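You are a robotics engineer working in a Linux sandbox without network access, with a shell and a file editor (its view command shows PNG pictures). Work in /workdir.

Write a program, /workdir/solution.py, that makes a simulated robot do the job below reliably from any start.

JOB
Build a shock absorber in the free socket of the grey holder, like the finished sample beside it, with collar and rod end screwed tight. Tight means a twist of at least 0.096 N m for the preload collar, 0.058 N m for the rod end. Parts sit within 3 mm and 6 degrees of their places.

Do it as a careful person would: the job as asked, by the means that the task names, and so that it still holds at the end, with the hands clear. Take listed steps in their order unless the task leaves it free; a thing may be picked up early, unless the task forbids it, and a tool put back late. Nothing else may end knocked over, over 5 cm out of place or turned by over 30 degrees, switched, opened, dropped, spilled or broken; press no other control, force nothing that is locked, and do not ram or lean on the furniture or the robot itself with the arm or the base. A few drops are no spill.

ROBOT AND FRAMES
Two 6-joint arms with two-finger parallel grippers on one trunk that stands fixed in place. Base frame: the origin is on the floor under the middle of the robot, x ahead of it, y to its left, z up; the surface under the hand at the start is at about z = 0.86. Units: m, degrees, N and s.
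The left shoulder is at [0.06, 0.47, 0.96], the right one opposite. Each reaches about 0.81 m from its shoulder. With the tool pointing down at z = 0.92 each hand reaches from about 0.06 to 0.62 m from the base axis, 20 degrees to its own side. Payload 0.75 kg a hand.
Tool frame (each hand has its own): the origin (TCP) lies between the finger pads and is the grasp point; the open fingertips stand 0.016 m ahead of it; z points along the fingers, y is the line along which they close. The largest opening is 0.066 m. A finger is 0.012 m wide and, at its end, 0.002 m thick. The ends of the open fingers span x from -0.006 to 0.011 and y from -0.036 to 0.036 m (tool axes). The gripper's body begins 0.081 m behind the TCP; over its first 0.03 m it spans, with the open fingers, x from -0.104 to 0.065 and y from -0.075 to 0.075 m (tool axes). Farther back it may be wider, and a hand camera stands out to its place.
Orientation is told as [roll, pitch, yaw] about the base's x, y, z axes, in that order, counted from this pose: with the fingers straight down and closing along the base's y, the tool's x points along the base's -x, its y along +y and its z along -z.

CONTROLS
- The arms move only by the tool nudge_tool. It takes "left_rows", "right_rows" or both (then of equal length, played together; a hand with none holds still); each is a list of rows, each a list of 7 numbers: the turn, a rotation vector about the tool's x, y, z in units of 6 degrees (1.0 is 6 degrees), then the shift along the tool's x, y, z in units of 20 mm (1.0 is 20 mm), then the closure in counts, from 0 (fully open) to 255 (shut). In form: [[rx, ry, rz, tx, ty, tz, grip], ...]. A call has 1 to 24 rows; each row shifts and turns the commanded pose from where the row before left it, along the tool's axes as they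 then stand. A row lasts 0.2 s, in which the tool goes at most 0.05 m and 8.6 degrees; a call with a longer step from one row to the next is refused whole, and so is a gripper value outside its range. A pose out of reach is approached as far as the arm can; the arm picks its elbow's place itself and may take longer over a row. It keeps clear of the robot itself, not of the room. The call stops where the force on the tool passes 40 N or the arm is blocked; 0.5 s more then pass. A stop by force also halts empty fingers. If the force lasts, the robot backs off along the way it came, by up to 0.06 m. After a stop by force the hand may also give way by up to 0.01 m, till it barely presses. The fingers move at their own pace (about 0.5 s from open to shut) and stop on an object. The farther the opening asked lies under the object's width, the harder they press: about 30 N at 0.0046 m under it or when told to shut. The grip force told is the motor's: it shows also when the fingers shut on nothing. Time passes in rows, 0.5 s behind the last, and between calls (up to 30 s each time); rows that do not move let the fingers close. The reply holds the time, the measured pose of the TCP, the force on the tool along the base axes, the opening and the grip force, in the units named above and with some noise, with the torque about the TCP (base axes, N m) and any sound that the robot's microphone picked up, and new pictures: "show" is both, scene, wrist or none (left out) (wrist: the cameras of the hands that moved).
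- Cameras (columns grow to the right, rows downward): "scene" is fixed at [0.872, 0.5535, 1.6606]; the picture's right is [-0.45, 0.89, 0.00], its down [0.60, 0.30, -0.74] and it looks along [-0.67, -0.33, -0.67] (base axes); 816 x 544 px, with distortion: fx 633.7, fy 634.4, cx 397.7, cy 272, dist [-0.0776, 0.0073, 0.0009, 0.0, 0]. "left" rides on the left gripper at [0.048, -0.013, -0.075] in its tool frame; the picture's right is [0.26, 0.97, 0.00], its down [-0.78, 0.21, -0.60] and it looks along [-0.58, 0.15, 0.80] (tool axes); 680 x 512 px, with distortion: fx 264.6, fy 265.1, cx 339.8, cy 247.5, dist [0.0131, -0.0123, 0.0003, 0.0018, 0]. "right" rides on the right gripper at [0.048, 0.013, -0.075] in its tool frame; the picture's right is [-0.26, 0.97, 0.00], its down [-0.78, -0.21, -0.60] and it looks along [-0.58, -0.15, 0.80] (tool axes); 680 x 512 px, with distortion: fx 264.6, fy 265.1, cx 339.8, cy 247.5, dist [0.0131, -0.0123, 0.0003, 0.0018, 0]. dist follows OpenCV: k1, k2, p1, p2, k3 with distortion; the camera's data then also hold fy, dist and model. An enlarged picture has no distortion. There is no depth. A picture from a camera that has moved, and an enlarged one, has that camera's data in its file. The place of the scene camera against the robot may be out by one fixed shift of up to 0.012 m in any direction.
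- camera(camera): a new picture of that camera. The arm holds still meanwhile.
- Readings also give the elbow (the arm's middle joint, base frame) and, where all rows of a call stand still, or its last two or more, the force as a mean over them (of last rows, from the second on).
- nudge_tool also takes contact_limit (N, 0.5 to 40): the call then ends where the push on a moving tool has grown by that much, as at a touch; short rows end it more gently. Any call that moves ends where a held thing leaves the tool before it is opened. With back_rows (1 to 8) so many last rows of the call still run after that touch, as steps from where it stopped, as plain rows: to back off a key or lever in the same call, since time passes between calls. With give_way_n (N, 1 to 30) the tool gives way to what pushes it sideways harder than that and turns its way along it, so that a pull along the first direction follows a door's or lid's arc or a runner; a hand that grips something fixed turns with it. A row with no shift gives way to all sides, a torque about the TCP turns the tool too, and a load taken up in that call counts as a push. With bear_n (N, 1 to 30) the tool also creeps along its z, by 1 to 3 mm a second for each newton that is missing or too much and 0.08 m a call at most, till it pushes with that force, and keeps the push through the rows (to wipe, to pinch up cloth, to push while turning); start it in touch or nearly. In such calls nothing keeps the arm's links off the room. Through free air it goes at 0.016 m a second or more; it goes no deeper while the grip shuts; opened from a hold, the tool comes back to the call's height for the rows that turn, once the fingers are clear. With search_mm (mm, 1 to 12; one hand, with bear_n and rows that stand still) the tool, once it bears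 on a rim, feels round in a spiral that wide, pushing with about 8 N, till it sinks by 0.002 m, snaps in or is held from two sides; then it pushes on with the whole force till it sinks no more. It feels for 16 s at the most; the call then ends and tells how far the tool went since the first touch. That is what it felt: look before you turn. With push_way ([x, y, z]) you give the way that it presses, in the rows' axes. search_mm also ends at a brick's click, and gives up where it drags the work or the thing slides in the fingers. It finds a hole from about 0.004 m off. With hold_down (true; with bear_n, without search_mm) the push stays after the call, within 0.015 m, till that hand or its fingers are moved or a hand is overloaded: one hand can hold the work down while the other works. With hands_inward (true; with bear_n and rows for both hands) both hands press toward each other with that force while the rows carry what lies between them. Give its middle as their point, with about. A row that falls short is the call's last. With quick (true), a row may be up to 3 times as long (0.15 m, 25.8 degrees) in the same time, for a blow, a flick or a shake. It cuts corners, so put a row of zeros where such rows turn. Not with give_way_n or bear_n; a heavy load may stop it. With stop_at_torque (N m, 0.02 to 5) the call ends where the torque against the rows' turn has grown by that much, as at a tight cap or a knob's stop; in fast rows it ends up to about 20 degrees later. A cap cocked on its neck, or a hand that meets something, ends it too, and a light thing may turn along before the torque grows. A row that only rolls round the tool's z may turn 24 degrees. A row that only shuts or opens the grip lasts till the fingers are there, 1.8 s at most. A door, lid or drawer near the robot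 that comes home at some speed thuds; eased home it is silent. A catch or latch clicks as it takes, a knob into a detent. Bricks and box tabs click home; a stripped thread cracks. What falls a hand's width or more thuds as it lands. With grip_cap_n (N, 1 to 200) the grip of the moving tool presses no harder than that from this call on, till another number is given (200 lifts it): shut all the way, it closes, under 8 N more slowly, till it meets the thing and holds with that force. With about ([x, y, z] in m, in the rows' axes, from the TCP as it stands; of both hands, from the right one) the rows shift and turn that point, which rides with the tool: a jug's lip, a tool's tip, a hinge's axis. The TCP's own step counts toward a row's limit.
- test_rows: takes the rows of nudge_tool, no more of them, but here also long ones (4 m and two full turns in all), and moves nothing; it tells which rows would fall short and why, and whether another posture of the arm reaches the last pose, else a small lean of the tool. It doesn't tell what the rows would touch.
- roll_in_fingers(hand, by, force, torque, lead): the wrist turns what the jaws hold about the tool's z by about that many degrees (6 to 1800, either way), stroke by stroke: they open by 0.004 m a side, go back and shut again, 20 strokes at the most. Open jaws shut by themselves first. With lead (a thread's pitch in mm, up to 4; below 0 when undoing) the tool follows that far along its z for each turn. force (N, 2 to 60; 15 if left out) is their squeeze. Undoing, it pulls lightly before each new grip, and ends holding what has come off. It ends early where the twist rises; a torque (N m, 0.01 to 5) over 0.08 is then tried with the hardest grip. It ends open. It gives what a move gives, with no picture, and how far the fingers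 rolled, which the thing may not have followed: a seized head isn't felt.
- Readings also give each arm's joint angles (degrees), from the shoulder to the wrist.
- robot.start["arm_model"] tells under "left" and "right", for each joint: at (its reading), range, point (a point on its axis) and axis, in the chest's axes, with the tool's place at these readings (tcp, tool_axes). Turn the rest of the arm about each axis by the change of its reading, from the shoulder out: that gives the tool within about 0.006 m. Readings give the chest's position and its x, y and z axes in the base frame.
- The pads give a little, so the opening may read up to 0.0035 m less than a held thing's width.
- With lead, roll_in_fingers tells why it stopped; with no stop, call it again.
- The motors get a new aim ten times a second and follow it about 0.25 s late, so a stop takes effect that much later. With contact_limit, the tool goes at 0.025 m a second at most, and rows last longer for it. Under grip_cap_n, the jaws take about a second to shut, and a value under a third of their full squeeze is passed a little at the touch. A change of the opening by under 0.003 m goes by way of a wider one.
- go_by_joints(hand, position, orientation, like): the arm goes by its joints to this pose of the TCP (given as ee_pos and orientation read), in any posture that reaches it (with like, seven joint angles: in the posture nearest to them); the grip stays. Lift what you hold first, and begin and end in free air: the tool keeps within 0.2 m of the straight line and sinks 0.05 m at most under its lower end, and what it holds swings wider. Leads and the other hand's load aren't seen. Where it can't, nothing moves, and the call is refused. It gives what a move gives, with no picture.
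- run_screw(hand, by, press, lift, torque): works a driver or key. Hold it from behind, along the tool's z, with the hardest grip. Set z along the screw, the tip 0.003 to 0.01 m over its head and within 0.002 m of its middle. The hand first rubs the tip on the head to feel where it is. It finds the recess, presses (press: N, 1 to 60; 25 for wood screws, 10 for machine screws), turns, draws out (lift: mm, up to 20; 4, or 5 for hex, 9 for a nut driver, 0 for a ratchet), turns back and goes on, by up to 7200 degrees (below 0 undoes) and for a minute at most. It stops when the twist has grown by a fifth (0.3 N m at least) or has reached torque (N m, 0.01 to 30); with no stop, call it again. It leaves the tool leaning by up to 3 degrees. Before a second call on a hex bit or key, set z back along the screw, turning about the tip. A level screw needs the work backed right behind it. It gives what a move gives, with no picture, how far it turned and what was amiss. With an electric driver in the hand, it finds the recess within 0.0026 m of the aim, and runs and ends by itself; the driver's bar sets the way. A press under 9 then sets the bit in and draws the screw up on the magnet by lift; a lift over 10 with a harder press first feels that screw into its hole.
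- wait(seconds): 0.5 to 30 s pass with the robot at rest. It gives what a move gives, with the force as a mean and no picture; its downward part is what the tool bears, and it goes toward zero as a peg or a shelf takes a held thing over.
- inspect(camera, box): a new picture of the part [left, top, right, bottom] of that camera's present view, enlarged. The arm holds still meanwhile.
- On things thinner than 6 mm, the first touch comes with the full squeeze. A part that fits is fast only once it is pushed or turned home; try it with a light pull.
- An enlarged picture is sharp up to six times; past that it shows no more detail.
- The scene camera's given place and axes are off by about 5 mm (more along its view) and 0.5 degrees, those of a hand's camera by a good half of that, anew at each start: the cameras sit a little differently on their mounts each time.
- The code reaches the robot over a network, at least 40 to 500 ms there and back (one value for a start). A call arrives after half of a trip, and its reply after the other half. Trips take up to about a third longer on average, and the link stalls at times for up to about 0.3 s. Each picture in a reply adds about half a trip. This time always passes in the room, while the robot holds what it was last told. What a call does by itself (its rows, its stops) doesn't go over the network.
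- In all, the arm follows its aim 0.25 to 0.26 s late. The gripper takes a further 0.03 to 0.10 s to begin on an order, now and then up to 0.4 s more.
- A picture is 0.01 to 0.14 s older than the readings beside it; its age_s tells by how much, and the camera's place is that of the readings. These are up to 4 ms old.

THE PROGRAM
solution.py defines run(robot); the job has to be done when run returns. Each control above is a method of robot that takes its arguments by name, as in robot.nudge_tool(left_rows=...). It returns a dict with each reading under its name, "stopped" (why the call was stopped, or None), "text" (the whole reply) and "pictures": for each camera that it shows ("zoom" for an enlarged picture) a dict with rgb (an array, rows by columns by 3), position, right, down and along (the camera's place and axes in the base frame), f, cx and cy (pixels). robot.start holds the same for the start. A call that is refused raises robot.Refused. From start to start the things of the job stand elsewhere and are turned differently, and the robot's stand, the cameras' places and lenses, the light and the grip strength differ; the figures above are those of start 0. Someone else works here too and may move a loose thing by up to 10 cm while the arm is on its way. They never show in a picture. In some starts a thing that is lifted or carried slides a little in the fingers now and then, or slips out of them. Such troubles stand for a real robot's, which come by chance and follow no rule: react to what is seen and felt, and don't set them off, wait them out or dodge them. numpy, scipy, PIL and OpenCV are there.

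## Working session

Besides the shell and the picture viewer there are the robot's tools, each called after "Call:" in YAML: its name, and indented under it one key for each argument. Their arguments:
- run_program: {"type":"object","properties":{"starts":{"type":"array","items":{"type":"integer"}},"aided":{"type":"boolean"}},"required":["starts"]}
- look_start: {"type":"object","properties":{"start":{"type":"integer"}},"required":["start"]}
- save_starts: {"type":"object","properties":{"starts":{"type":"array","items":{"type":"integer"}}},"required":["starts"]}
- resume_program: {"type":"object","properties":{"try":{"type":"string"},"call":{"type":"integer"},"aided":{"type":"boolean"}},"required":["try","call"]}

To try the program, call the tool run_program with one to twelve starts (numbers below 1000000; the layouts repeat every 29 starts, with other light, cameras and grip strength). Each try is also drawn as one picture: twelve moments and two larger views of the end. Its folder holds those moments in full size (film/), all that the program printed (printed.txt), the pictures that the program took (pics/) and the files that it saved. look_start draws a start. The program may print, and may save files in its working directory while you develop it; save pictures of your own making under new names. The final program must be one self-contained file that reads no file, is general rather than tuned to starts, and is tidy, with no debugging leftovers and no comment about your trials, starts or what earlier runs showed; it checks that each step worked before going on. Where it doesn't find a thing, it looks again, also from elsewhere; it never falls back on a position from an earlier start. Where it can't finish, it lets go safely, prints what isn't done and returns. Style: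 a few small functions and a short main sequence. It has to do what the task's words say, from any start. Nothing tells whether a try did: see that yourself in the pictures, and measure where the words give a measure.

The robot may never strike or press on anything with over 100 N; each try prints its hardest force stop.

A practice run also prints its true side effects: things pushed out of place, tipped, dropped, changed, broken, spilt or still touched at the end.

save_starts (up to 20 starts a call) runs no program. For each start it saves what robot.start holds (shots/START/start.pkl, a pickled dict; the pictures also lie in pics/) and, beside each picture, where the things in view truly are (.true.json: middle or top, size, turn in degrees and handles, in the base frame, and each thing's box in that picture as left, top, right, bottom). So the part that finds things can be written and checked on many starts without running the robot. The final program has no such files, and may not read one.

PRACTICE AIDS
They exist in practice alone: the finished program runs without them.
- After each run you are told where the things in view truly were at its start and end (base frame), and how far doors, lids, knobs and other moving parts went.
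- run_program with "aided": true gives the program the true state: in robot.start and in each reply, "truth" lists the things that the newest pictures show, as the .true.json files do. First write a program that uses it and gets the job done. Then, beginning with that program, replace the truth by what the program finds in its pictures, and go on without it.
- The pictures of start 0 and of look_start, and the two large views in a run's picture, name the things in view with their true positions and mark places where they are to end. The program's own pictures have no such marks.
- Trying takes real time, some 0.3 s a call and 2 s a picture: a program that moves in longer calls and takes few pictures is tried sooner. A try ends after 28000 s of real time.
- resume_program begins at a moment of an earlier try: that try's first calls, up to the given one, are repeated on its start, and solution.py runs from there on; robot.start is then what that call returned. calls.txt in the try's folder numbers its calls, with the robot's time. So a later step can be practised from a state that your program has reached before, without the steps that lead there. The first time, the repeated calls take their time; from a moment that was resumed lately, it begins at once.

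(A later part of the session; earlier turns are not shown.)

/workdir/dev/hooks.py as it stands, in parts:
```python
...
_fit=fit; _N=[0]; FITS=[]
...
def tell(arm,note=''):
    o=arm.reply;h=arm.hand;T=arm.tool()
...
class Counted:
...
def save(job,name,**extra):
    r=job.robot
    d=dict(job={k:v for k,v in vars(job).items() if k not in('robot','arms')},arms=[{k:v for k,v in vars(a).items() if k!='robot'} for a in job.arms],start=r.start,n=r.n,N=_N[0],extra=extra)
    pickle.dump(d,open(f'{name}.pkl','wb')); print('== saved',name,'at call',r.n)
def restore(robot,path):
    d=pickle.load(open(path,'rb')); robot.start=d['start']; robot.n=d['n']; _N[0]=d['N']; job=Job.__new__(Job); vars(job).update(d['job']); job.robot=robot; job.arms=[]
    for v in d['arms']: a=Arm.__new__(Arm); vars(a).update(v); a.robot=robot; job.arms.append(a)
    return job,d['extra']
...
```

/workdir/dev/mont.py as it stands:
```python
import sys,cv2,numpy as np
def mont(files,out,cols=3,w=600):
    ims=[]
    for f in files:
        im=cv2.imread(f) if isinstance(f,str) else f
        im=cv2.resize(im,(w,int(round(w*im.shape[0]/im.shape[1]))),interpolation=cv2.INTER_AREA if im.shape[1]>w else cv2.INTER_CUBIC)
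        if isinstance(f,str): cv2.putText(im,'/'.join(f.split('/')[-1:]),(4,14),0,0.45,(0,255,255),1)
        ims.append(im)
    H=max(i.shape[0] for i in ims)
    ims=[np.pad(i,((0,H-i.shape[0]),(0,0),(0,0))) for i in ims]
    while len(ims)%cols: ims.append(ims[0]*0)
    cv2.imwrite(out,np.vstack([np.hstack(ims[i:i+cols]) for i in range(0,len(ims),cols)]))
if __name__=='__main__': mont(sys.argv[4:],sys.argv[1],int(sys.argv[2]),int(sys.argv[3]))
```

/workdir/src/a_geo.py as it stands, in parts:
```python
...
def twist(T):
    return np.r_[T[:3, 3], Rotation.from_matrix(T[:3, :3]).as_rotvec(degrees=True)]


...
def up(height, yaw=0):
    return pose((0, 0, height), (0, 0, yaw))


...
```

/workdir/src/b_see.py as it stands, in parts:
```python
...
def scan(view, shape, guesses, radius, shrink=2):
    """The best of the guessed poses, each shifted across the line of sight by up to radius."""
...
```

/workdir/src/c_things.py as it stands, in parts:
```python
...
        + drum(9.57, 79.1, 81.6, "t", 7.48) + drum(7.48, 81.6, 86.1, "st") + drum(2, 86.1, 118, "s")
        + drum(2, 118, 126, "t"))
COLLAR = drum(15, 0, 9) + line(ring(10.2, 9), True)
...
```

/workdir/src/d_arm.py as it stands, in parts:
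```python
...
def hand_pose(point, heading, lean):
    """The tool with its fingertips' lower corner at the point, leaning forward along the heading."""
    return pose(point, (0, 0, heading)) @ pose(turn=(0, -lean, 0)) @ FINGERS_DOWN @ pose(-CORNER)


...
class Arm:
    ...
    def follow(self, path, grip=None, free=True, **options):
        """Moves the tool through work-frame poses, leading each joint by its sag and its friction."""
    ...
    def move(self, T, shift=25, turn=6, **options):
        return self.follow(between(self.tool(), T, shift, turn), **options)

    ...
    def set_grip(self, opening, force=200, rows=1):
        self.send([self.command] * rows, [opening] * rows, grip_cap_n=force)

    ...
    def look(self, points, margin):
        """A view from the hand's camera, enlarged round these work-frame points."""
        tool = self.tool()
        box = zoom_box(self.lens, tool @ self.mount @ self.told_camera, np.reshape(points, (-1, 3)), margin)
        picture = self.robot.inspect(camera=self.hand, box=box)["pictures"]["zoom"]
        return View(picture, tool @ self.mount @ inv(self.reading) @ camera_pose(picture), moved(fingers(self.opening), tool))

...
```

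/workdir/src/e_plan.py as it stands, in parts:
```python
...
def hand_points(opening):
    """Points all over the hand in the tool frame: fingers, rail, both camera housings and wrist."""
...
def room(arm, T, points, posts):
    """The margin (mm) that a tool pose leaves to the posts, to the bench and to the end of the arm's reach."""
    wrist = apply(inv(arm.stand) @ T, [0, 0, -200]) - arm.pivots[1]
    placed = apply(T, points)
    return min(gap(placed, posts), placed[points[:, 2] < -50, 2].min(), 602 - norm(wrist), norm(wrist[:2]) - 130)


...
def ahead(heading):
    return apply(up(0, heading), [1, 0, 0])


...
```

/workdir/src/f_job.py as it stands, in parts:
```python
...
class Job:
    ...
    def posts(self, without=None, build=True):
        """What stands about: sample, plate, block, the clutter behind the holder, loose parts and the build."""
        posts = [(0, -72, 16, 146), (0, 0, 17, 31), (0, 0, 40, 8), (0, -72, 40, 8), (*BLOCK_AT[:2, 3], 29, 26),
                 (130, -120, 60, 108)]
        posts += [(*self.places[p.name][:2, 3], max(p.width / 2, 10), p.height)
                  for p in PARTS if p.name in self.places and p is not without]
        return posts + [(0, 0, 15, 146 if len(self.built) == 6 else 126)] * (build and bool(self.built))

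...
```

```bash
cd /workdir && cat src/c_things.py src/d_arm.py
```

```text
# ---------------------------------------------------------------- the things of the job

def coil(radius, low, high, pitch):
    t = np.arange(low, high, pitch / 24)
    return np.c_[radius * np.cos(2 * np.pi * t / pitch), radius * np.sin(2 * np.pi * t / pitch), t]


def fingers(opening):
    """Both fingers in the tool frame: their volume, and the edges that show well."""
    shape = []
    for side in (1, -1):
        def at(x, y, back):
            return np.array([x, side * (opening / 2 - 0.1 + y), 15.8 - back])
        front, rear, notch = at(-1.3, 0, 0), at(9.5, 0, 0), at(2.8, 1.45, 18.1)
        shape += line([at(-11.1, 2.4, 30), front, rear, at(14.8, 2.4, 30)])
        shape += line([at(0, 2.4, 30), notch, at(5.5, 2.4, 30)])
        corners = [at(x, y, back) for back, xs, ys in ((0, (-1.3, 9.5), (0.2, 1.5)), (60, (-21, 20), (5, 26)))
                   for x in xs for y in ys]
        shape += solid(np.array(corners), "")
        shape += solid(np.array([at(x, y, back) for x, back in ((18, 50), (35, 62), (35, 80), (0, 80))
                                 for y in (4, 28)]), "")
    return shape


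SAMPLE_AT, BLOCK_AT = pose((0, -72, 0)), pose((-50, 88, -2))
BODY = (drum(12.4, 19, 35.3, sides=6) + drum(9.9, 35.3, 49.8, "st") + drum(9.57, 49.8, 79.1, "st")
        + drum(9.57, 79.1, 81.6, "t", 7.48) + drum(7.48, 81.6, 86.1, "st") + drum(2, 86.1, 118, "s")
        + drum(2, 118, 126, "t"))
COLLAR = drum(15, 0, 9) + line(ring(10.2, 9), True)
STOP = drum(7, 0, 12) + line(ring(3.4, 12), True)
CUP = drum(9.5, 0, 4, "") + drum(13.46, 4, 9.6) + drum(6.8, 9.6, 14.3, "st")
EYE = [(x, side * y, z) for x in (-3.5, 3.5) for side in (1, -1) for y, z in ((5, 9), (7, 19), (4.95, 23.95), (0, 26))]
ROD_END = (drum(6.5, 0, 9) + solid(np.unique(EYE, axis=0), "st")
           + [p for x in (-3.8, 3.8) for r in (1.5, 3.6) for p in moved(line(ring(r, 0, 16), True), pose((x, 0, 19), (0, 90, 0)))])
SPRING = [p for r, z in ((12.5, 1), (10.5, 1), (12.5, 64), (10.5, 64)) for p in line(ring(r, z), True)]
SOCKET = drum(17, 5.7, 31.1, sides=6)
HOLDER = (moved(block(30.36, 64.73, 0, 5.7, "bt"), pose((0, -36, 0))) + SOCKET + line(ring(14.4, 31.1, 6), True)
          + [p for x in (-25.26, 25.26) for y in (-95.25, 23.25) for p in moved(line(ring(2.3, 5.7, 12), True), pose((x, y, 0)))]
          + moved(SOCKET + drum(15, 35.9, 45) + drum(9.57, 45, 79.1, "s") + drum(9, 45, 110, "")
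                  + moved(CUP, up(106)) + moved(ROD_END, up(120.3)), SAMPLE_AT))

# Heights count from a part's own origin: `hold` is where the fingertips go, `foot` its lowest point.
# `meet` and `seat` are the origin's heights over the bench where it first meets the build and where it ends.
Part = namedtuple("Part", "name shape width foot height hold squeeze meet seat")
PARTS = [Part("shock body", BODY, 19, 7, 126, 55, 15, 24, 0),
         Part("preload collar", COLLAR, 30, 0, 9, 1.5, 10, 126, 35.6),
         Part("bump stop", STOP, 14, 0, 12, 3, 8, 126, 86.1),
         Part("shock spring", SPRING, 25, 0, 65, 45, 8, 126, 45),
         Part("spring cup", CUP, 27, 0, 14.3, 3.5, 10, 126, 106),
         Part("rod end", ROD_END, 13, 0, 26, 1.5, 12, 126, 120.3)]


# ---------------------------------------------------------------- arms

JOINTS = [0, 1, 3, 4, 5, 6]
SAG = np.array([0, 2.05, 1.5, 5, 3, 0])  # how far a joint gives under the hand, per metre of lever
STICK = np.array([0.12, 0.65, 0.1, 0, 0, 0])  # how far friction lets a joint trail its command
FINGERS_DOWN = pose(turn=(0, 180, 0))
CORNER = np.array([9.5, 0, 15.8])  # the lower corner of a leaning hand's fingertips, tool frame
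OPEN = 66


def hand_pose(point, heading, lean):
    """The tool with its fingertips' lower corner at the point, leaning forward along the heading."""
    return pose(point, (0, 0, heading)) @ pose(turn=(0, -lean, 0)) @ FINGERS_DOWN @ pose(-CORNER)


def between(A, B, shift=25, turn=6):
    """Evenly spaced poses from A, which is left out, to B."""
    x = twist(inv(A) @ B)
    count = max(1, int(np.ceil(max(norm(x[:3]) / shift, norm(x[3:]) / turn))))
    return [A @ screw(x * (i + 1) / count) for i in range(count)]


def zoom_box(picture, camera, points, margin):
    """The part of a camera's picture that holds these points with a margin (mm) round them."""
    seen = apply(inv(camera), points)
    depth = np.maximum(seen[:, 2:], 20)
    uv = [picture["cx"], picture["cy"]] + picture["f"] * seen[:, :2] / depth
    size, pad = np.array(picture["rgb"].shape[1::-1]), margin * picture["f"] / depth
    low, high = np.clip((uv - pad).min(0), 0, size), np.clip((uv + pad).max(0), 0, size)
    extent = size * np.clip(((high - low) / size).max(), 1 / 6, 1)
    corner = np.clip((low + high - extent) / 2, 0, size - extent)
    return [int(v) for v in (*corner, *(corner + extent))]


class Arm:
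    """One arm: turns poses in the work frame into rows, and readings into poses in the work frame."""

    def __init__(self, robot, hand, stand):
        start, model = robot.start, robot.start["arm_model"][hand]
        self.robot, self.hand, self.side = robot, hand, 1 if hand == "left" else -1
        chest = 1000 * np.array(start["chest position"])
        self.axes, self.pivots = unit(np.array(model["axis"])[JOINTS]), 1000 * np.array(model["point"])[JOINTS] + chest
        self.zero, self.range = np.array(model["at"])[JOINTS], np.array(model["range"])[JOINTS].T
        self.tool_zero = pose(1000 * np.array(model["tcp"]) + chest,
                              Rotation.from_matrix(np.transpose(model["tool_axes"])).as_rotvec(degrees=True))
        self.stand, self.offsets, self.mount, self.sightings = stand, np.zeros(6), np.eye(4), []
        self.bias, self.way, self.grip, self.lens = np.zeros(6), np.zeros(6), OPEN, start["pictures"][hand]
        self.read(start)
        self.told_camera = inv(self.reading) @ camera_pose(self.lens)
        self.command = self.forward(self.q + self.sag(self.q))[0]

    def forward(self, q):
        """The tool's pose in the base frame, and its twist per degree of each joint."""
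        T, axes, pivots = np.eye(4), [], []
        for axis, pivot, angle in zip(self.axes, self.pivots, q - self.zero):
            axes.append(T[:3, :3] @ axis)
            pivots.append(apply(T, pivot))
            step = pose(turn=axis * angle)
            step[:3, 3] = pivot - apply(step, pivot)
            T = T @ step
        T = T @ self.tool_zero
        return T, np.c_[np.radians(np.cross(axes, T[:3, 3] - np.array(pivots))), axes].T

    def backward(self, T, q):
        for _ in range(25):
            now, jacobian = self.forward(q)
            error = np.r_[T[:3, 3] - now[:3, 3], twist(T @ inv(now))[3:]]
            step = np.linalg.solve(jacobian.T @ jacobian + 1e-4 * np.eye(6), jacobian.T @ error)
            q = q + step * min(1, 20 / (abs(step).max() + 1e-9))
            if abs(step).max() < 1e-3:
                break
        return q

    def sag(self, q):
        T, jacobian = self.forward(q)
        weight = T[:3, :3] @ [-20, 0, -110]
        return SAG * (np.degrees(jacobian[2]) + np.cross(jacobian[3:].T, weight)[:, 2]) / 1000

    def tool(self, q=None):
        return self.stand @ self.forward((self.q if q is None else q) + self.offsets)[0]

    def joints(self, T, near):
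        return self.backward(inv(self.stand) @ T, near + self.offsets) - self.offsets

    def read(self, reply):
        turn = Rotation.from_euler("xyz", reply[self.hand + "_orientation"], degrees=True).as_rotvec(degrees=True)
        self.reading = pose(1000 * np.array(reply[self.hand + "_ee_pos"]), turn) @ FINGERS_DOWN
        self.q = self.backward(self.reading, np.array(reply[self.hand + "_joint angles"])[JOINTS])
        self.opening, self.reply = 1000 * reply[self.hand + "_opening"], reply

    def send(self, commands, grips, **options):
        """Plays commanded base-frame poses as rows; tells why that stopped early, or None."""
        for i in range(0, len(commands), 24):
            chain = [self.command, *commands[i:i + 24]]
            steps = [twist(inv(A) @ B) for A, B in zip(chain, chain[1:])]
            rows = [[*(x[3:] / 6), *(x[:3] / 20), float(np.clip(255 * (1 - grip / 65.9), 0, 255))]
                    for x, grip in zip(steps, grips[i:])]
            self.read(self.robot.nudge_tool(**{self.hand + "_rows": np.array(rows).tolist()}, **options))
            self.command, self.grip = chain[-1], grips[i + len(rows) - 1]
            if self.reply["stopped"]:
                self.command = self.forward(self.q + self.sag(self.q) + self.bias)[0]
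                return self.reply["stopped"]

    def follow(self, path, grip=None, free=True, **options):
        """Moves the tool through work-frame poses, leading each joint by its sag and its friction."""
        q, commands = self.q, [self.command]
        for T in path:
            q, last = self.joints(T, q), q
            self.way = np.where(abs(q - last) > 0.08, np.sign(q - last), self.way)
            lead = self.sag(q) + self.bias + STICK * self.way
            commands += between(commands[-1], self.forward(q + lead)[0], 48, 8.4)
        stopped = self.send(commands[1:], [self.grip if grip is None else grip] * (len(commands) - 1), **options)
        if free and not stopped:
            self.bias = np.clip(self.bias + 0.4 * (q - self.q), -1, 1)
        return stopped

    def move(self, T, shift=25, turn=6, **options):
        return self.follow(between(self.tool(), T, shift, turn), **options)

    def edge(self, shift):
        """Shifts the tool by a few mm: level by the joints that stick least, up or down by the shoulder."""
        q = self.backward(self.command, self.q)
        jacobian = self.stand[:3, :3] @ self.forward(q)[1][:3]
        ease = np.array([0, abs(shift[2]) > 0.8, 0.15, 1, 1, 0])
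        step = ease * np.linalg.lstsq(np.r_[jacobian * ease * [[1], [1], [0.3]], 0.2 * np.eye(6)],
                                      np.r_[shift * np.array([1, 1, 0.3]), np.zeros(6)], rcond=None)[0]
        if step[1] * self.way[1] < 0:
            step[1], self.way[1] = step[1] - 1.6 * STICK[1] * self.way[1], -self.way[1]
        self.bias = self.bias + step * (1 - np.eye(6)[1]) / 2
        goal = self.forward(q + step)[0]
        return self.send([goal @ up(0, 1), goal], [self.grip] * 2)  # the roll makes the arm heed a small step

    def settle(self, point, goal, within, slack=1.2, tries=8):
        """Brings a point of the tool frame to a goal; each step lands a little off, so it may take several."""
        for _ in range(tries):
            error = goal - apply(self.tool(), point)
            if norm(error[:2]) < within and abs(error[2]) < slack:
                return True
            self.edge(error * [0.7, 0.7, abs(error[2]) > slack / 2])
        return False

    def set_grip(self, opening, force=200, rows=1):
        self.send([self.command] * rows, [opening] * rows, grip_cap_n=force)

    def swing(self, T):
        """A free move by the joints to a base-frame pose, which also makes the command known again."""
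        angles = Rotation.from_matrix((T @ FINGERS_DOWN)[:3, :3]).as_euler("xyz", degrees=True)
        self.read(self.robot.go_by_joints(hand=self.hand, position=(T[:3, 3] / 1000).tolist(), orientation=angles.tolist()))
        self.command, self.bias = T, np.zeros(6)

    def look(self, points, margin):
        """A view from the hand's camera, enlarged round these work-frame points."""
        tool = self.tool()
        box = zoom_box(self.lens, tool @ self.mount @ self.told_camera, np.reshape(points, (-1, 3)), margin)
        picture = self.robot.inspect(camera=self.hand, box=box)["pictures"]["zoom"]
        return View(picture, tool @ self.mount @ inv(self.reading) @ camera_pose(picture), moved(fingers(self.opening), tool))

    def find_mount(self):
        """Measures from the open fingers how the camera sits on the hand; tells whether that worked."""
        tool, shape = self.tool(), fingers(self.opening)
        view = self.look(apply(tool, [(0, y, z) for y in (-35, 35) for z in (16, -12)]), 12)
        view.screens = []
        start = scan(view, shape, [tool @ pose((x, 0, z)) for x in (-4, 0, 4) for z in (-5, 0, 5)], 10)
        found = fit([view], shape, tool, [4, 4, 4, 0.2, 0.2, 0.2], start)
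        if found.score > 0.5:
            self.mount = inv(found.pose) @ tool @ self.mount
        return found.score > 0.5

    def learn(self, found):
        """Takes in where the holder was seen, and refits the joints' offsets and the arm's stand."""
        weight = np.linalg.cholesky(inv(found.doubt + np.diag([0.5, 0.5, 0.5, 0.2, 0.2, 0.2]) ** 2)).T
        self.sightings.append((self.q, inv(inv(found.pose) @ self.tool()), weight))
        usual = [1.5, 0.5, 0.5, 2.5, 1.5, 2.5, 20, 20, 5, 0.4, 0.4, 10]
        upright = pose(self.stand[:3, 3] @ -self.stand[:3, :3])

        def errors(x):
            stand = inv(upright @ screw(x[6:]))
            seen = [w @ twist(stand @ self.forward(q + x[:6])[0] @ back) for q, back, w in self.sightings[-12:]]
            return np.r_[np.ravel(seen), x / usual]

        x = least_squares(errors, np.r_[self.offsets, np.zeros(6)], loss="soft_l1", max_nfev=15).x
        self.offsets, self.stand = x[:6], inv(upright @ screw(x[6:]))
```

```bash
cd /workdir && cat src/e_plan.py src/f_job.py
```

```text
# ---------------------------------------------------------------- keeping clear

def hand_points(opening):
    """Points all over the hand in the tool frame: fingers, rail, both camera housings and wrist."""
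    points = [(x, side * (opening / 2 + y), 15.8 - back)
              for back in range(0, 91, 10) for side in (1, -1) for y in (0, min(2 + 0.4 * back, 30))
              for x in (-2 - 0.33 * back, 3, 35 if 55 < back < 85 else 10 + 0.2 * back)]
    points += [(x, y, z) for x in (-35, 0, 35) for y in range(-75, 76, 15) for z in (-81, -96, -111)]
    points += [(x, y, z) for x in (-104, -80, -55, 50, 65) for y in range(-30, 31, 15) for z in (-70, -90, -111)]
    return np.r_[points, *(ring(45, z, 12) for z in (-130, -160, -190))]


def gap(points, posts):
    """The least distance of these points from upright posts, each given as x, y, radius and height."""
    x, y, radius, height = np.transpose(posts)[:, :, None]
    aside, above = np.hypot(points[:, 0] - x, points[:, 1] - y) - radius, points[:, 2] - height
    return np.where((aside > 0) & (above > 0), np.hypot(aside, above), np.maximum(aside, above)).min()


def room(arm, T, points, posts):
    """The margin (mm) that a tool pose leaves to the posts, to the bench and to the end of the arm's reach."""
    wrist = apply(inv(arm.stand) @ T, [0, 0, -200]) - arm.pivots[1]
    placed = apply(T, points)
    return min(gap(placed, posts), placed[points[:, 2] < -50, 2].min(), 602 - norm(wrist), norm(wrist[:2]) - 130)


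def outward(arm, point):
    """The heading from the arm's shoulder to a point."""
    x, y, _ = point - apply(arm.stand, arm.pivots[1])
    return np.degrees(np.arctan2(y, x))


def ahead(heading):
    return apply(up(0, heading), [1, 0, 0])


def glide(A, B):
    """Tool poses from A to B on which the wrist goes straight, and so stays within reach."""
    wrist = up(-200)
    count = max(len(between(A, B, 30, 7)), len(between(A @ wrist, B @ wrist, 30, 7)))
    step = twist(inv(A @ wrist) @ B @ wrist) / count
    return [A @ wrist @ screw(step * (i + 1)) @ inv(wrist) for i in range(count)]


def travel(arm, goal, posts, load=(), grip=None):
    """Takes the tool to the goal on the lowest arch that keeps clear of the posts."""
    start, points = arm.tool(), np.r_[hand_points(max(arm.grip, arm.opening, grip or 0)), np.reshape(load, (-1, 3))]
    paths = [glide(start, goal)]
    for height in range(60, 261, 20):
        for back in (0, 0.6, 1.2):
            A, B = (pose(max(height - T[2, 3], 0) * (np.eye(3)[2] - back * unit(T[:3, 2] * [1, 1, 0]))) @ T
                    for T in (start, goal))
            paths.append(glide(start, A) + glide(A, B) + glide(B, goal))
    ends = [room(arm, T, points, posts) for T in (start, goal)]

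    def lack(path):
        worst = 0
        for T in (T for A, B in zip([start, *path], path) for T in between(A, B, 15, 7)):
            wanted = min(18, *(end + 0.25 * norm((T - E)[:3, 3]) for end, E in zip(ends, (start, goal))))
            worst = max(worst, wanted - room(arm, T, points, posts))
        return worst

    best = np.inf, None
    for path in paths:
        best = min(best, (lack(path), path), key=lambda entry: entry[0])
        if best[0] < 1:
            break
    if arm.follow(best[1], grip):
        raise Trouble(f"the {arm.hand} arm was stopped on its way")


# ---------------------------------------------------------------- the job

HEADINGS, LEANS = range(-110, 111, 5), (30, 35, 40, 45, 50)


class Job:
    def __init__(self, robot, stand):
        self.robot, self.places, self.built = robot, {}, []
        self.arms = [Arm(robot, hand, stand) for hand in ("left", "right")]

    def posts(self, without=None, build=True):
        """What stands about: sample, plate, block, the clutter behind the holder, loose parts and the build."""
        posts = [(0, -72, 16, 146), (0, 0, 17, 31), (0, 0, 40, 8), (0, -72, 40, 8), (*BLOCK_AT[:2, 3], 29, 26),
                 (130, -120, 60, 108)]
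        posts += [(*self.places[p.name][:2, 3], max(p.width / 2, 10), p.height)
                  for p in PARTS if p.name in self.places and p is not without]
        return posts + [(0, 0, 15, 146 if len(self.built) == 6 else 126)] * (build and bool(self.built))

    def landmarks(self):
        return HOLDER

    def park(self, arm):
        home = arm.stand @ pose((250, arm.side * 420, 1150)) @ FINGERS_DOWN
        if norm((arm.tool() - home)[:3, 3]) > 30:
            travel(arm, home, self.posts(), grip=OPEN)

    def turn_to(self, arm):
        for other in self.arms:
            if other is not arm:
                self.park(other)

    def calibrate(self, arm):
        """Looks at the holder from several sides to learn where the hand and its camera truly are."""
        side, frame = arm.side, [(x, y, z) for x in (-30, 30) for y, z in ((-100, 0), (30, 0), (-72, 140))]
        self.turn_to(arm)
        for i, (point, heading, lean) in enumerate([((-110, 30 * side, 200), -25 * side, 20), ((-130, 110 * side - 20, 185), -55 * side, 35),
                                                    ((-170, -20, 170), 0, 30), ((-150, -60 * side - 20, 180), 15 * side, 25),
                                                    ((-120, 20 * side, 170), -20 * side, 40)]):
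            arm.follow(glide(arm.tool(), hand_pose(point, heading, lean)))
            if i == 0:
                arm.find_mount()
            radius = 20 if arm.sightings else 50
            view = arm.look(frame, radius / 2 + 5)
            sight = unit(view.camera[:3, 3] - [0, 0, 40])
            guesses = [up(40) @ pose(sight * d, sight * a) @ up(-40) for a in range(-6, 7, 3) for d in (-15, 0, 15)]
            found = fit([view], HOLDER, np.eye(4), [30] * 3 + [5] * 3, scan(view, HOLDER, guesses, radius, 3), 12)
            if found.score > 0.5:
                arm.learn(found)

    def plan(self, part):
        """The arm, lean and headings for taking the part and for setting it in, with the most room."""
        place, posts, points = self.places[part.name], self.posts(part, False), hand_points(part.width + 18)
        best = -np.inf, None
        for arm in self.arms:
            for lean in LEANS:
                def merit(spot, heights, heading, posts):
                    poses = [hand_pose(spot + [0, 0, part.hold + z], heading, lean) for z in heights]
                    return min(14, *(room(arm, T, points, posts) for T in poses)), -0.04 * abs(heading - outward(arm, spot))
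                takes = {h: merit(place[:3, 3], (0, 30), h, self.posts(part)) for h in HEADINGS}
                puts = {h: merit(np.zeros(3), (part.seat, part.meet + 12), h, posts) for h in HEADINGS}
                for take in HEADINGS:
                    put = take if part.shape is BODY else max(puts, key=lambda h: sum(puts[h]))
                    score = sum(takes[take]) + sum(puts[put]) - 0.15 * abs(lean - 35)
                    best = max(best, (score, (arm, lean, take, put)), key=lambda entry: entry[0])
        return best[1]

    def measure(self, arm, part, expected, radius, spread):
        view = arm.look(apply(expected, [(0, 0, part.foot), (0, 0, part.height)]), part.width / 2 + radius + 3)
        return fit([view], part.shape, expected, spread, scan(view, part.shape, [expected], radius))

    def pick(self, arm, part, lean, heading):
        place, opening = self.places[part.name], part.width + 18

        def grasp(above=0):
            spot = apply(place, [0, 0, part.hold]) + (1 if part.height < 30 else 4) * ahead(heading)
            return hand_pose(spot + above * (np.eye(3)[2] - 0.5 * ahead(heading)), heading, lean)

        travel(arm, grasp(35), self.posts(), grip=OPEN)
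        place = self.measure(arm, part, place, 10, [5, 5, 1.5, 0.3, 0.3, 3]).pose
        arm.move(grasp(8), 10, grip=opening)
        place = self.measure(arm, part, place, 2, [2, 2, 1, 0.3, 0.3, 3]).pose
        arm.move(grasp(0.5), 4)
        arm.settle(CORNER, apply(grasp(), CORNER), 1.2, 2, 3)
        arm.set_grip(0, part.squeeze, 7)
        tell(arm, "gripped")
        held = inv(arm.tool()) @ place
        held[1, 3] -= apply(held, [0, 0, part.hold])[1]
        del self.places[part.name]
        arm.move(up(40) @ arm.tool(), 8)
        return self.in_hand(arm, part, held)

    def in_hand(self, arm, part, held):
        return inv(arm.tool()) @ self.measure(arm, part, arm.tool() @ held, 2, [1.5, 1.5, 1.5, 2, 2, 3]).pose

    def sight(self, arm, screens=()):
        """Corrects the arm's stand by a look at the holder."""
        view = arm.look([(0, 0, 0), (0, 0, 126), (0, -72, 0), (0, -72, 100)], 28)
        view.screens += screens
        found = fit([view], self.landmarks(), np.eye(4), [1.2] * 3 + [0.35] * 3)
        if found.score > 0.5:
            arm.stand, view.camera = inv(found.pose) @ arm.stand, inv(found.pose) @ view.camera
        return view
```

```bash
cd /workdir && cat dev/hooks.py dev/e3.py dev/e4.py dev/mk.py dev/lib.py
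```

```text
import pickle,os,time
np.set_printoptions(suppress=True,linewidth=220,precision=2)
_fit=fit; _N=[0]; FITS=[]
def draw(view,items):
    im=np.clip(view.rgb,0,255).astype(np.uint8)[...,::-1].copy()
    for (shape,T),col in zip(items,[(0,255,0),(255,0,255),(255,255,0),(0,0,255)]*3):
        for u in view.edges(shape,T)[0]: cv2.circle(im,tuple(np.round(u*16).astype(int)),14,col,-1,cv2.LINE_AA,4)
    return im
def label(shape):
    for k,v in globals().items():
        if v is shape and k.isupper(): return k
    return f'shape{len(shape)}'
def fit(views,shape,expected,spread,start=None,reach=8):
    f=_fit(views,shape,expected,spread,start,reach); _N[0]+=1
    print(f'  fit{_N[0]:03d} {label(shape)} score {f.score:.2f} off',twist(inv(expected)@f.pose),'sd',np.sqrt(np.diag(f.doubt)))
    for i,v in enumerate(views): cv2.imwrite(f'fit{_N[0]:03d}_{i}.jpg',draw(v,[(shape,f.pose)]))
    pickle.dump(dict(label=label(shape),pose=f.pose,expected=expected,spread=spread,score=f.score,views=[dict(png=cv2.imencode('.png',v.picture['rgb'])[1],f=v.f,cx=v.centre[0],cy=v.centre[1],camera=v.camera,screens=[tuple(p) for p in v.screens],**getattr(v,'info',{})) for v in views]),open(f'fit{_N[0]:03d}.pkl','wb'))
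    return f
_init=View.__init__
def _keep(s,picture,*a): _init(s,picture,*a); s.picture=picture
View.__init__=_keep
_look=Arm.look
def _look2(s,*a):
    v=_look(s,*a); v.info=dict(tool=s.tool(),opening=s.opening,hand=s.hand,mount=s.mount,q=s.q); return v
Arm.look=_look2
def tell(arm,note=''):
    o=arm.reply;h=arm.hand;T=arm.tool()
    print(f"t={o['t']} {note} corner",apply(T,CORNER),'F',o[h+'_ft_force'],'M',o[h+'_moment'],'open %.1f'%arm.opening,'grip',o[h+'_grip_force'],o['stopped'] or '')
def truth(robot,reply=None): return {t['name']:t for t in (reply or robot.start)['truth']}
class Counted:
    def __init__(s,r): s.r=r; s.n=0; s.start=r.start; s.Refused=r.Refused
    def __getattr__(s,k):
        f=getattr(s.r,k)
        def g(**kw):
            s.n+=1; o=f(**kw)
            if 'truth' in o: s.truth={t['name']:t for t in o['truth']}
            extra=[l for l in o.get('text','').splitlines() if not l.startswith(('t:','left','right','chest'))]
            if k!='inspect' and (extra or o.get('stopped')): print('   >>',s.n,k,o.get('stopped'),extra)
            return o
        return g
def save(job,name,**extra):
    r=job.robot
    d=dict(job={k:v for k,v in vars(job).items() if k not in('robot','arms')},arms=[{k:v for k,v in vars(a).items() if k!='robot'} for a in job.arms],start=r.start,n=r.n,N=_N[0],extra=extra)
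    pickle.dump(d,open(f'{name}.pkl','wb')); print('== saved',name,'at call',r.n)
def restore(robot,path):
    d=pickle.load(open(path,'rb')); robot.start=d['start']; robot.n=d['n']; _N[0]=d['N']; job=Job.__new__(Job); vars(job).update(d['job']); job.robot=robot; job.arms=[]
    for v in d['arms']: a=Arm.__new__(Arm); vars(a).update(v); a.robot=robot; job.arms.append(a)
    return job,d['extra']
def snap(job,point,margin=40):
    lens=job.robot.start['pictures']['scene']
    return job.robot.inspect(camera='scene',box=zoom_box(lens,job.W@camera_pose(lens),np.reshape(point,(-1,3)),margin))['pictures']['zoom']
def aided_job(robot):
    t=truth(robot); S=1000*np.array(t['finished shock absorber']['centre'])+[0,72,0]; S[2]=860; W=inv(pose(S))
    job=Job(robot,W); job.W=W
    for a in job.arms: a.swing(pose((250,a.side*420,1150))@FINGERS_DOWN)
    for p in PARTS: job.places[p.name]=BLOCK_AT if p.shape is BODY else pose(apply(W,1000*np.array(t[p.name]['centre']))*[1,1,0],(0,0,t[p.name]['yaw']+90))
    return job
def run(robot):
    robot=Counted(robot); job=aided_job(robot)
    for a in job.arms: job.calibrate(a)
    save(job,'cal')
    for part in PARTS[1:]:
        t=time.time(); arm,lean,take,put=job.plan(part); print('---',part.name,arm.hand,lean,take,put,time.time()-t)
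        job.turn_to(arm); P=job.places[part.name]
        held=job.pick(arm,part,lean,take); print('held',twist(held))
        T=arm.tool()@held; snap(job,apply(T,[0,0,part.height/2]),45)
        arm.move(up(-38.5)@arm.tool(),6); arm.move(up(-T[2,3]+38.5)@arm.tool(),3); tell(arm,'down'); T=arm.tool()@held
        arm.set_grip(part.width+18,rows=3); job.places[part.name]=pose(T[:3,3]*[1,1,0])
        arm.move(arm.tool()@up(-35),10,grip=OPEN); job.measure(arm,part,job.places[part.name],3,[2,2,1,.3,.3,3])
    part=PARTS[0]; arm,lean,take,put=job.plan(part); print('---',part.name,arm.hand,lean,take,put); job.turn_to(arm)
    held=job.pick(arm,part,lean,take)
    travel(arm,up(34)@inv(held),job.posts()); job.sight(arm,moved(BODY,arm.tool()@held)); held=job.in_hand(arm,part,held)
    arm.move(up(27)@inv(held),4); print(arm.settle(apply(held,[0,0,15]),np.array([0,0,15+27]),.5),twist(arm.tool()@held))
    arm.move(up(-2)@inv(held),3,free=False); tell(arm,'in'); print(twist(arm.tool()@held))
    arm.move(up(0)@inv(held),3,free=False); arm.set_grip(37,rows=3); job.built.append(part.name)
    arm.move(arm.tool()@up(-45),10,grip=OPEN); v=job.sight(arm); fit([v],BODY,np.eye(4),[2,2,3,2,2,5])
    save(job,'body')
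def watch(job,arm,point,dist=150):
    """Other hand's camera from the side."""
    other=[a for a in job.arms if a is not arm][0]; hd=-other.side*62
    travel(other,hand_pose(np.array(point)-dist*ahead(hd)+[0,0,25],hd,55),job.posts(),grip=OPEN); return other
def run(robot):
    robot=Counted(robot); k=os.getcwd().split('start')[-1]
    job,_=restore(robot,f'/workdir/runs/012_start{k}/body.pkl')
    part=PARTS[1]; arm,lean,take,put=job.plan(part); print('---',part.name,arm.hand,lean,take,put); job.turn_to(arm)
    held=job.pick(arm,part,lean,take)
    def at(z,back=0,hd=put):
        T=hand_pose((0,0,0),hd,lean); P=T@held; ax=P[:3,2]; fix=pose(turn=np.degrees(np.cross(ax,[0,0,1]))); T=fix@T
        return pose(np.array([0,0,z])-back*ahead(hd)-(T@held)[:3,3])@T
    load=apply(held,ring(15,0,8))
    travel(arm,at(140,60),job.posts(),load); v=job.sight(arm,moved(COLLAR,arm.tool()@held)); fit([v],BODY,np.eye(4),[1,1,.5,1,1,2])
    arm.move(at(138),10); held=job.in_hand(arm,part,held)
    arm.move(at(96),8); arm.settle(held[:3,3],np.array([0,0,94]),1,3); tell(arm,'over cap')
    v=arm.look([(0,0,40),(0,0,110)],22); v.screens+=moved(COLLAR,arm.tool()@held); fit([v],BODY,np.eye(4),[1,1,.5,1,1,2])
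    for z in (84,76,66,58,53,50,47,44):
        arm.move(at(z),3,free=False); tell(arm,f'z {z}'); print('      ',(arm.tool()@held)[:3,3])
        if (arm.tool()@held)[2,3]>z+4: break
    v=arm.look([(0,0,25),(0,0,65)],20); v.screens+=BODY; f=fit([v],COLLAR,arm.tool()@held,[1.5,1.5,1.5,2,2,3]); print(twist(f.pose))
    arm.set_grip(42,rows=3); tell(arm,'let go')
    v=arm.look([(0,0,25),(0,0,65)],20); v.screens+=BODY; f=fit([v],COLLAR,f.pose,[1.5,1.5,5,2,2,3],scan(v,COLLAR,[up(z) for z in range(35,56,2)],2)); print(twist(f.pose))
    save(job,'collar',arm=job.arms.index(arm),lean=lean,put=put,z=f.pose[2,3])
import glob,sys
src=''.join(open(f).read() for f in sorted(glob.glob('/workdir/src/[a-y]_*.py')))
for t in sys.argv[1:]: src+='\n\n'+open(t).read()
open('/workdir/solution.py','w').write(src); compile(src,'solution.py','exec'); print(len(src.splitlines()),'lines')
import glob,pickle,json,sys,time
for f in sorted(glob.glob('/workdir/src/[a-y]_*.py')): exec(compile(open(f).read(),f,'exec'))
np.set_printoptions(suppress=True,linewidth=220,precision=2)
from mont import mont
def draw(view,items,k=1,raw=None):
    im=np.clip(view.rgb if raw is None else raw,0,255).astype(np.uint8)[...,::-1].copy()
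    if k!=1: im=cv2.resize(im,None,fx=k,fy=k,interpolation=cv2.INTER_CUBIC)
    for (shape,T),col in zip(items,[(0,255,0),(255,0,255),(255,255,0),(0,0,255)]*3):
        for u in view.edges(shape,T)[0]: cv2.circle(im,tuple(np.round(((u+.5)*k-.5)*16).astype(int)),16,col,-1,cv2.LINE_AA,4)
    return im
def tool_pose(o,h):
    T=pose(1000*np.array(o[h+'_ee_pos'])); T[:3,:3]=Rotation.from_euler('xyz',o[h+'_orientation'],degrees=True).as_matrix()@np.diag([-1.,1,-1]); return T
def pic(png):
    j=json.load(open(png[:-4]+'.json')); j['rgb']=cv2.imread(png)[...,::-1].copy(); return j
def zooms(run): return sorted(glob.glob(f'/workdir/runs/{run}/pics/*_zoom.png'))
```

```bash
cd /workdir && ls runs | tail -8; ls runs/013_start3 runs/013_start3/pics; tail -30 runs/013_start3/calls.txt; tail -30 runs/013_start3/printed.txt
```

```text
010_start23
010_start3
010_start4
011_start23
011_start3
012_start3
012_start9
013_start3
runs/013_start3:
calls.txt
collar.pkl
film
film.png
fit040.pkl
fit040_0.jpg
fit041.pkl
fit041_0.jpg
fit042.pkl
fit042_0.jpg
fit043.pkl
fit043_0.jpg
fit044.pkl
fit044_0.jpg
fit045.pkl
fit045_0.jpg
fit046.pkl
fit046_0.jpg
fit047.pkl
fit047_0.jpg
fit048.pkl
fit048_0.jpg
pics
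printed.txt
solution.py

runs/013_start3/pics:
168_zoom.json
168_zoom.png
171_zoom.json
171_zoom.png
173_zoom.json
173_zoom.png
178_zoom.json
178_zoom.png
181_zoom.json
181_zoom.png
183_zoom.json
183_zoom.png
186_zoom.json
186_zoom.png
196_zoom.json
196_zoom.png
198_zoom.json
198_zoom.png
139 197.0 s nudge_tool
140 198.7 s nudge_tool
141 198.9 s inspect
142 202.3 s nudge_tool
143 202.5 s inspect
144 204.2 s nudge_tool
145 204.3 s inspect
146 205.8 s nudge_tool
147 206.8 s nudge_tool
148 210.3 s nudge_tool
149 212.0 s nudge_tool
150 212.2 s inspect
151 214.9 s nudge_tool
152 215.1 s inspect
153 217.2 s nudge_tool
154 217.4 s inspect
155 219.4 s nudge_tool
156 220.5 s nudge_tool
157 220.7 s inspect
158 222.1 s nudge_tool
159 223.4 s nudge_tool
160 225.1 s nudge_tool
161 226.6 s nudge_tool
162 227.8 s nudge_tool
163 228.9 s nudge_tool
164 230.0 s nudge_tool
165 231.1 s nudge_tool
166 231.3 s inspect
167 232.9 s nudge_tool
168 233.1 s inspect
  fit041 COLLAR score 0.63 off [-0.21  0.79  0.01 -0.09 -0.02  0.47] sd [0.08 0.1  0.08 0.15 0.16 1.78]
t=210.3 gripped corner [ -84.06 -123.88    4.43] F [-1.3, 5.8, 1.4] M [-0.14, 0.03, -0.03] open 28.8 grip 8.9 
  fit042 COLLAR score 0.61 off [ 0.47  0.03 -0.04  0.12 -0.12  0.68] sd [0.08 0.11 0.07 0.15 0.15 1.67]
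  fit043 HOLDER score 0.75 off [ 0.11 -0.74  0.88  0.06 -0.03  0.1 ] sd [0.11 0.15 0.22 0.12 0.1  0.07]
  fit044 BODY score 0.67 off [-0.37  0.36  0.12  0.26  0.32 -0.09] sd [0.22 0.26 0.34 0.21 0.18 1.06]
  fit045 COLLAR score 0.56 off [ 0.34 -0.33 -0.27 -0.09 -0.01 -1.04] sd [0.08 0.11 0.08 0.16 0.17 1.73]
t=220.5 over cap corner [ 0.54 -2.74 95.93] F [-1.7, 2.7, 0.7] M [-0.06, -0.09, -0.04] open 28.8 grip 9.3 
  fit046 BODY score 0.72 off [ 0.31  0.4  -0.27 -0.36 -0.12 -0.04] sd [0.11 0.12 0.1  0.12 0.11 0.76]
t=222.1 z 84 corner [ 0.34 -3.   87.61] F [2.1, -1.6, 3.1] M [0.14, 0.04, 0.0] open 28.8 grip 8.4 
       [-0.66 -0.62 84.09]
t=223.4 z 76 corner [ 0.5  -3.22 82.09] F [1.6, -0.1, 3.4] M [0.17, 0.05, -0.01] open 28.8 grip 8.9 
       [-0.49 -0.85 78.56]
t=225.1 z 66 corner [ 0.66 -3.19 71.57] F [1.0, -1.1, 2.6] M [0.15, 0.03, -0.04] open 28.8 grip 9.2 
       [-0.34 -0.82 68.04]
t=226.6 z 58 corner [ 0.95 -3.18 63.86] F [0.5, -1.0, 2.6] M [0.11, 0.05, 0.02] open 28.8 grip 8.3 
       [-0.05 -0.81 60.33]
t=227.8 z 53 corner [ 0.84 -2.66 58.35] F [0.9, -0.8, 1.7] M [0.14, 0.08, 0.0] open 28.8 grip 9.1 
       [-0.17 -0.29 54.82]
t=228.9 z 50 corner [ 0.99 -3.35 55.14] F [0.0, -0.2, 2.4] M [0.13, 0.09, -0.01] open 28.8 grip 8.4 
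       [-0.02 -0.98 51.61]
t=230.0 z 47 corner [ 1.39 -2.97 52.46] F [0.3, -1.3, 2.3] M [0.16, 0.06, -0.03] open 28.8 grip 9.0 
       [ 0.38 -0.6  48.93]
t=231.1 z 44 corner [ 1.45 -2.76 48.75] F [0.5, -1.9, 3.2] M [0.16, 0.05, -0.03] open 28.8 grip 9.1 
       [ 0.44 -0.39 45.22]
  fit047 COLLAR score 0.59 off [-0.17  0.32 -0.13  1.57  1.02 -0.01] sd [0.14 0.18 0.13 0.31 0.32 2.24]
[ 0.24 -0.08 45.09  1.65  1.13  5.29]
t=232.9 let go corner [ 1.71 -3.32 48.36] F [-0.9, -1.0, 1.9] M [0.05, -0.04, 0.03] open 41.8 grip 0.1 
  fit048 COLLAR score 0.70 off [-0.08  0.93 -6.36 -1.28 -0.64 -0.3 ] sd [0.11 0.14 0.12 0.3  0.28 1.99]
[-0.05  1.01 38.76  0.4   0.43  4.99]
== saved collar at call 168
```

View /workdir/runs/013_start3/pics/198_zoom.png

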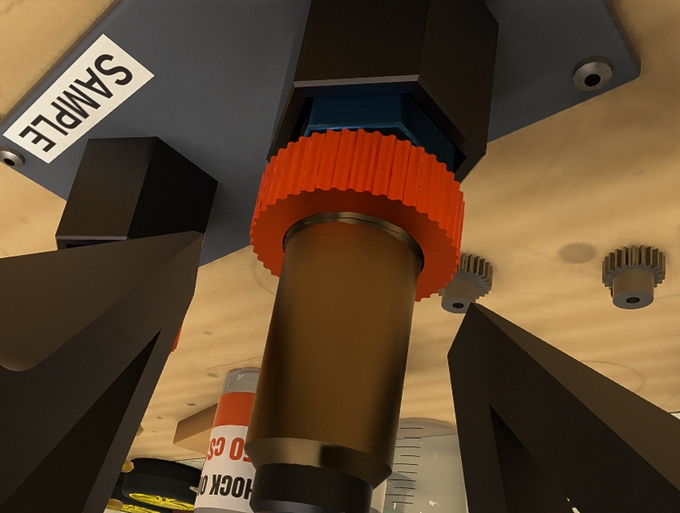

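View /workdir/runs/013_start3/film.png

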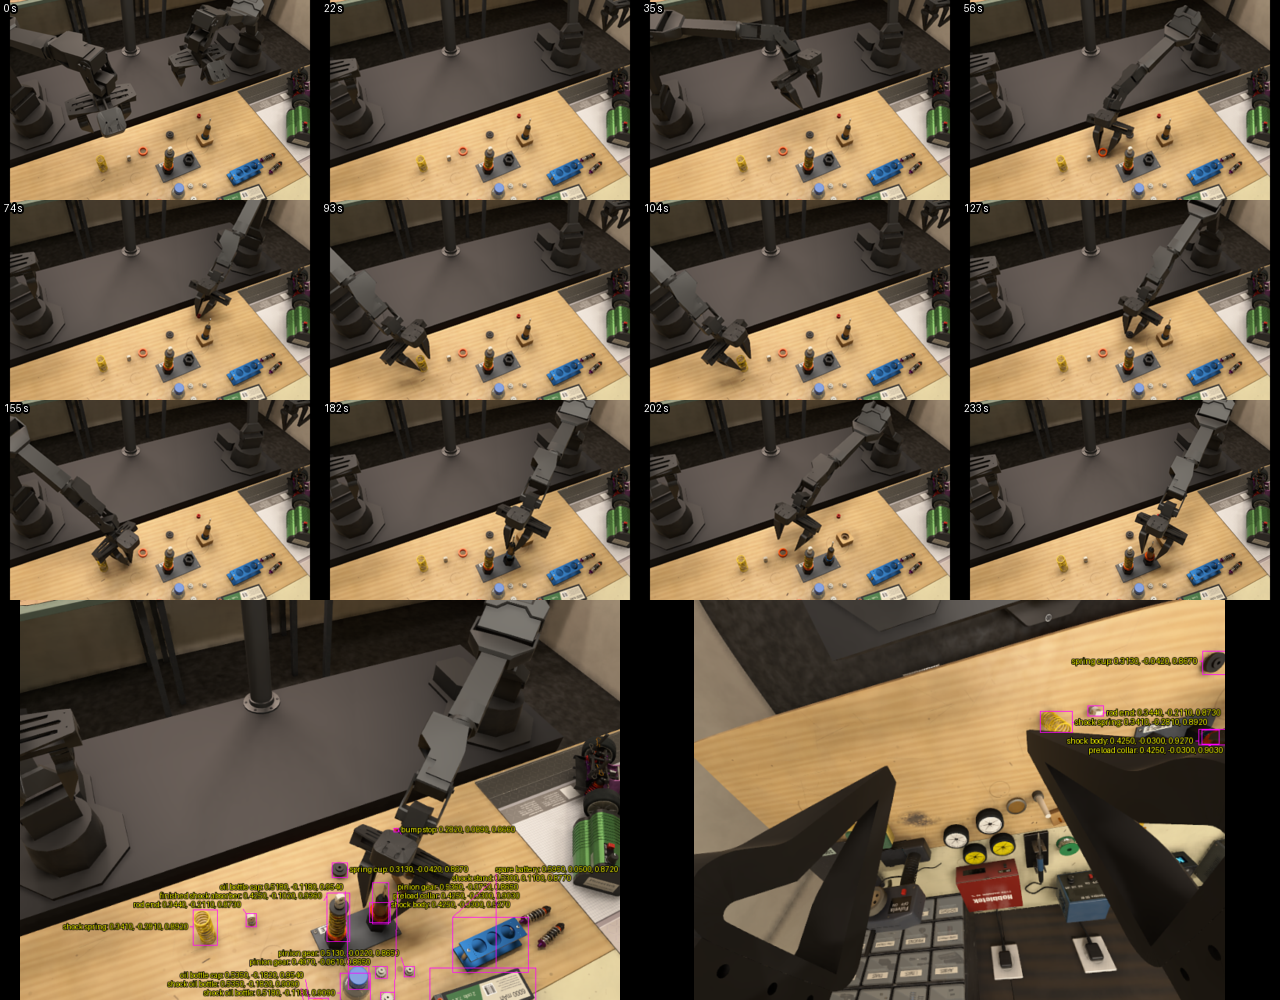

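```bash
cd /workdir && cat > dev/e5.py <<'EOF'
def run(robot):
    robot=Counted(robot); k=os.getcwd().split('start')[-1]
    job,x=restore(robot,f'/workdir/runs/013_start{k}/collar.pkl'); job.built.append('preload collar')
    arm=job.arms[x['arm']]; lean=35; z=38.5
    at=lambda h,dz=0: hand_pose(np.array([0,0,z+dz])+1.5*ahead(h),h,lean)
    pts=hand_points(44); posts=[p for p in job.posts(build=False) if p[:2]!=(0,0)]
    print({h:round(room(arm,at(h),pts,posts)) for h in range(-110,50,10)})
    h0,h1=-10,-90
    def state(note):
        v=arm.look([(0,0,25),(0,0,65)],20); v.screens+=BODY; f=_fit([v],COLLAR,up(37),[1.5,1.5,5,2,2,3],scan(v,COLLAR,[up(z) for z in range(34,42,2)],2))
        t=robot.truth; print(note,'collar',t['preload collar']['centre'],t['preload collar']['yaw'],'body',t['shock body']['centre'],t['shock body']['yaw'],'fit',twist(f.pose)[:3],'%.2f'%f.score)
    arm.move(at(-55),3); state('start')
    for i in range(14):
        arm.follow([at(h) for h in np.linspace(-55 if i==0 else h1,h0,11)[1:]],grip=44); tell(arm,'back')
        arm.set_grip(0,8,6); tell(arm,'shut')
        arm.follow([at(h,-.5) for h in np.linspace(h0,h1,15)[1:]],free=False); tell(arm,'turned')
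        arm.set_grip(44,rows=2); state(f'stroke {i}')
        if i in(5,7,9,11,13): save(job,f'screw{i}',**x)
EOF
python3 dev/mk.py dev/hooks.py dev/e5.py
```

```text
698 lines
```

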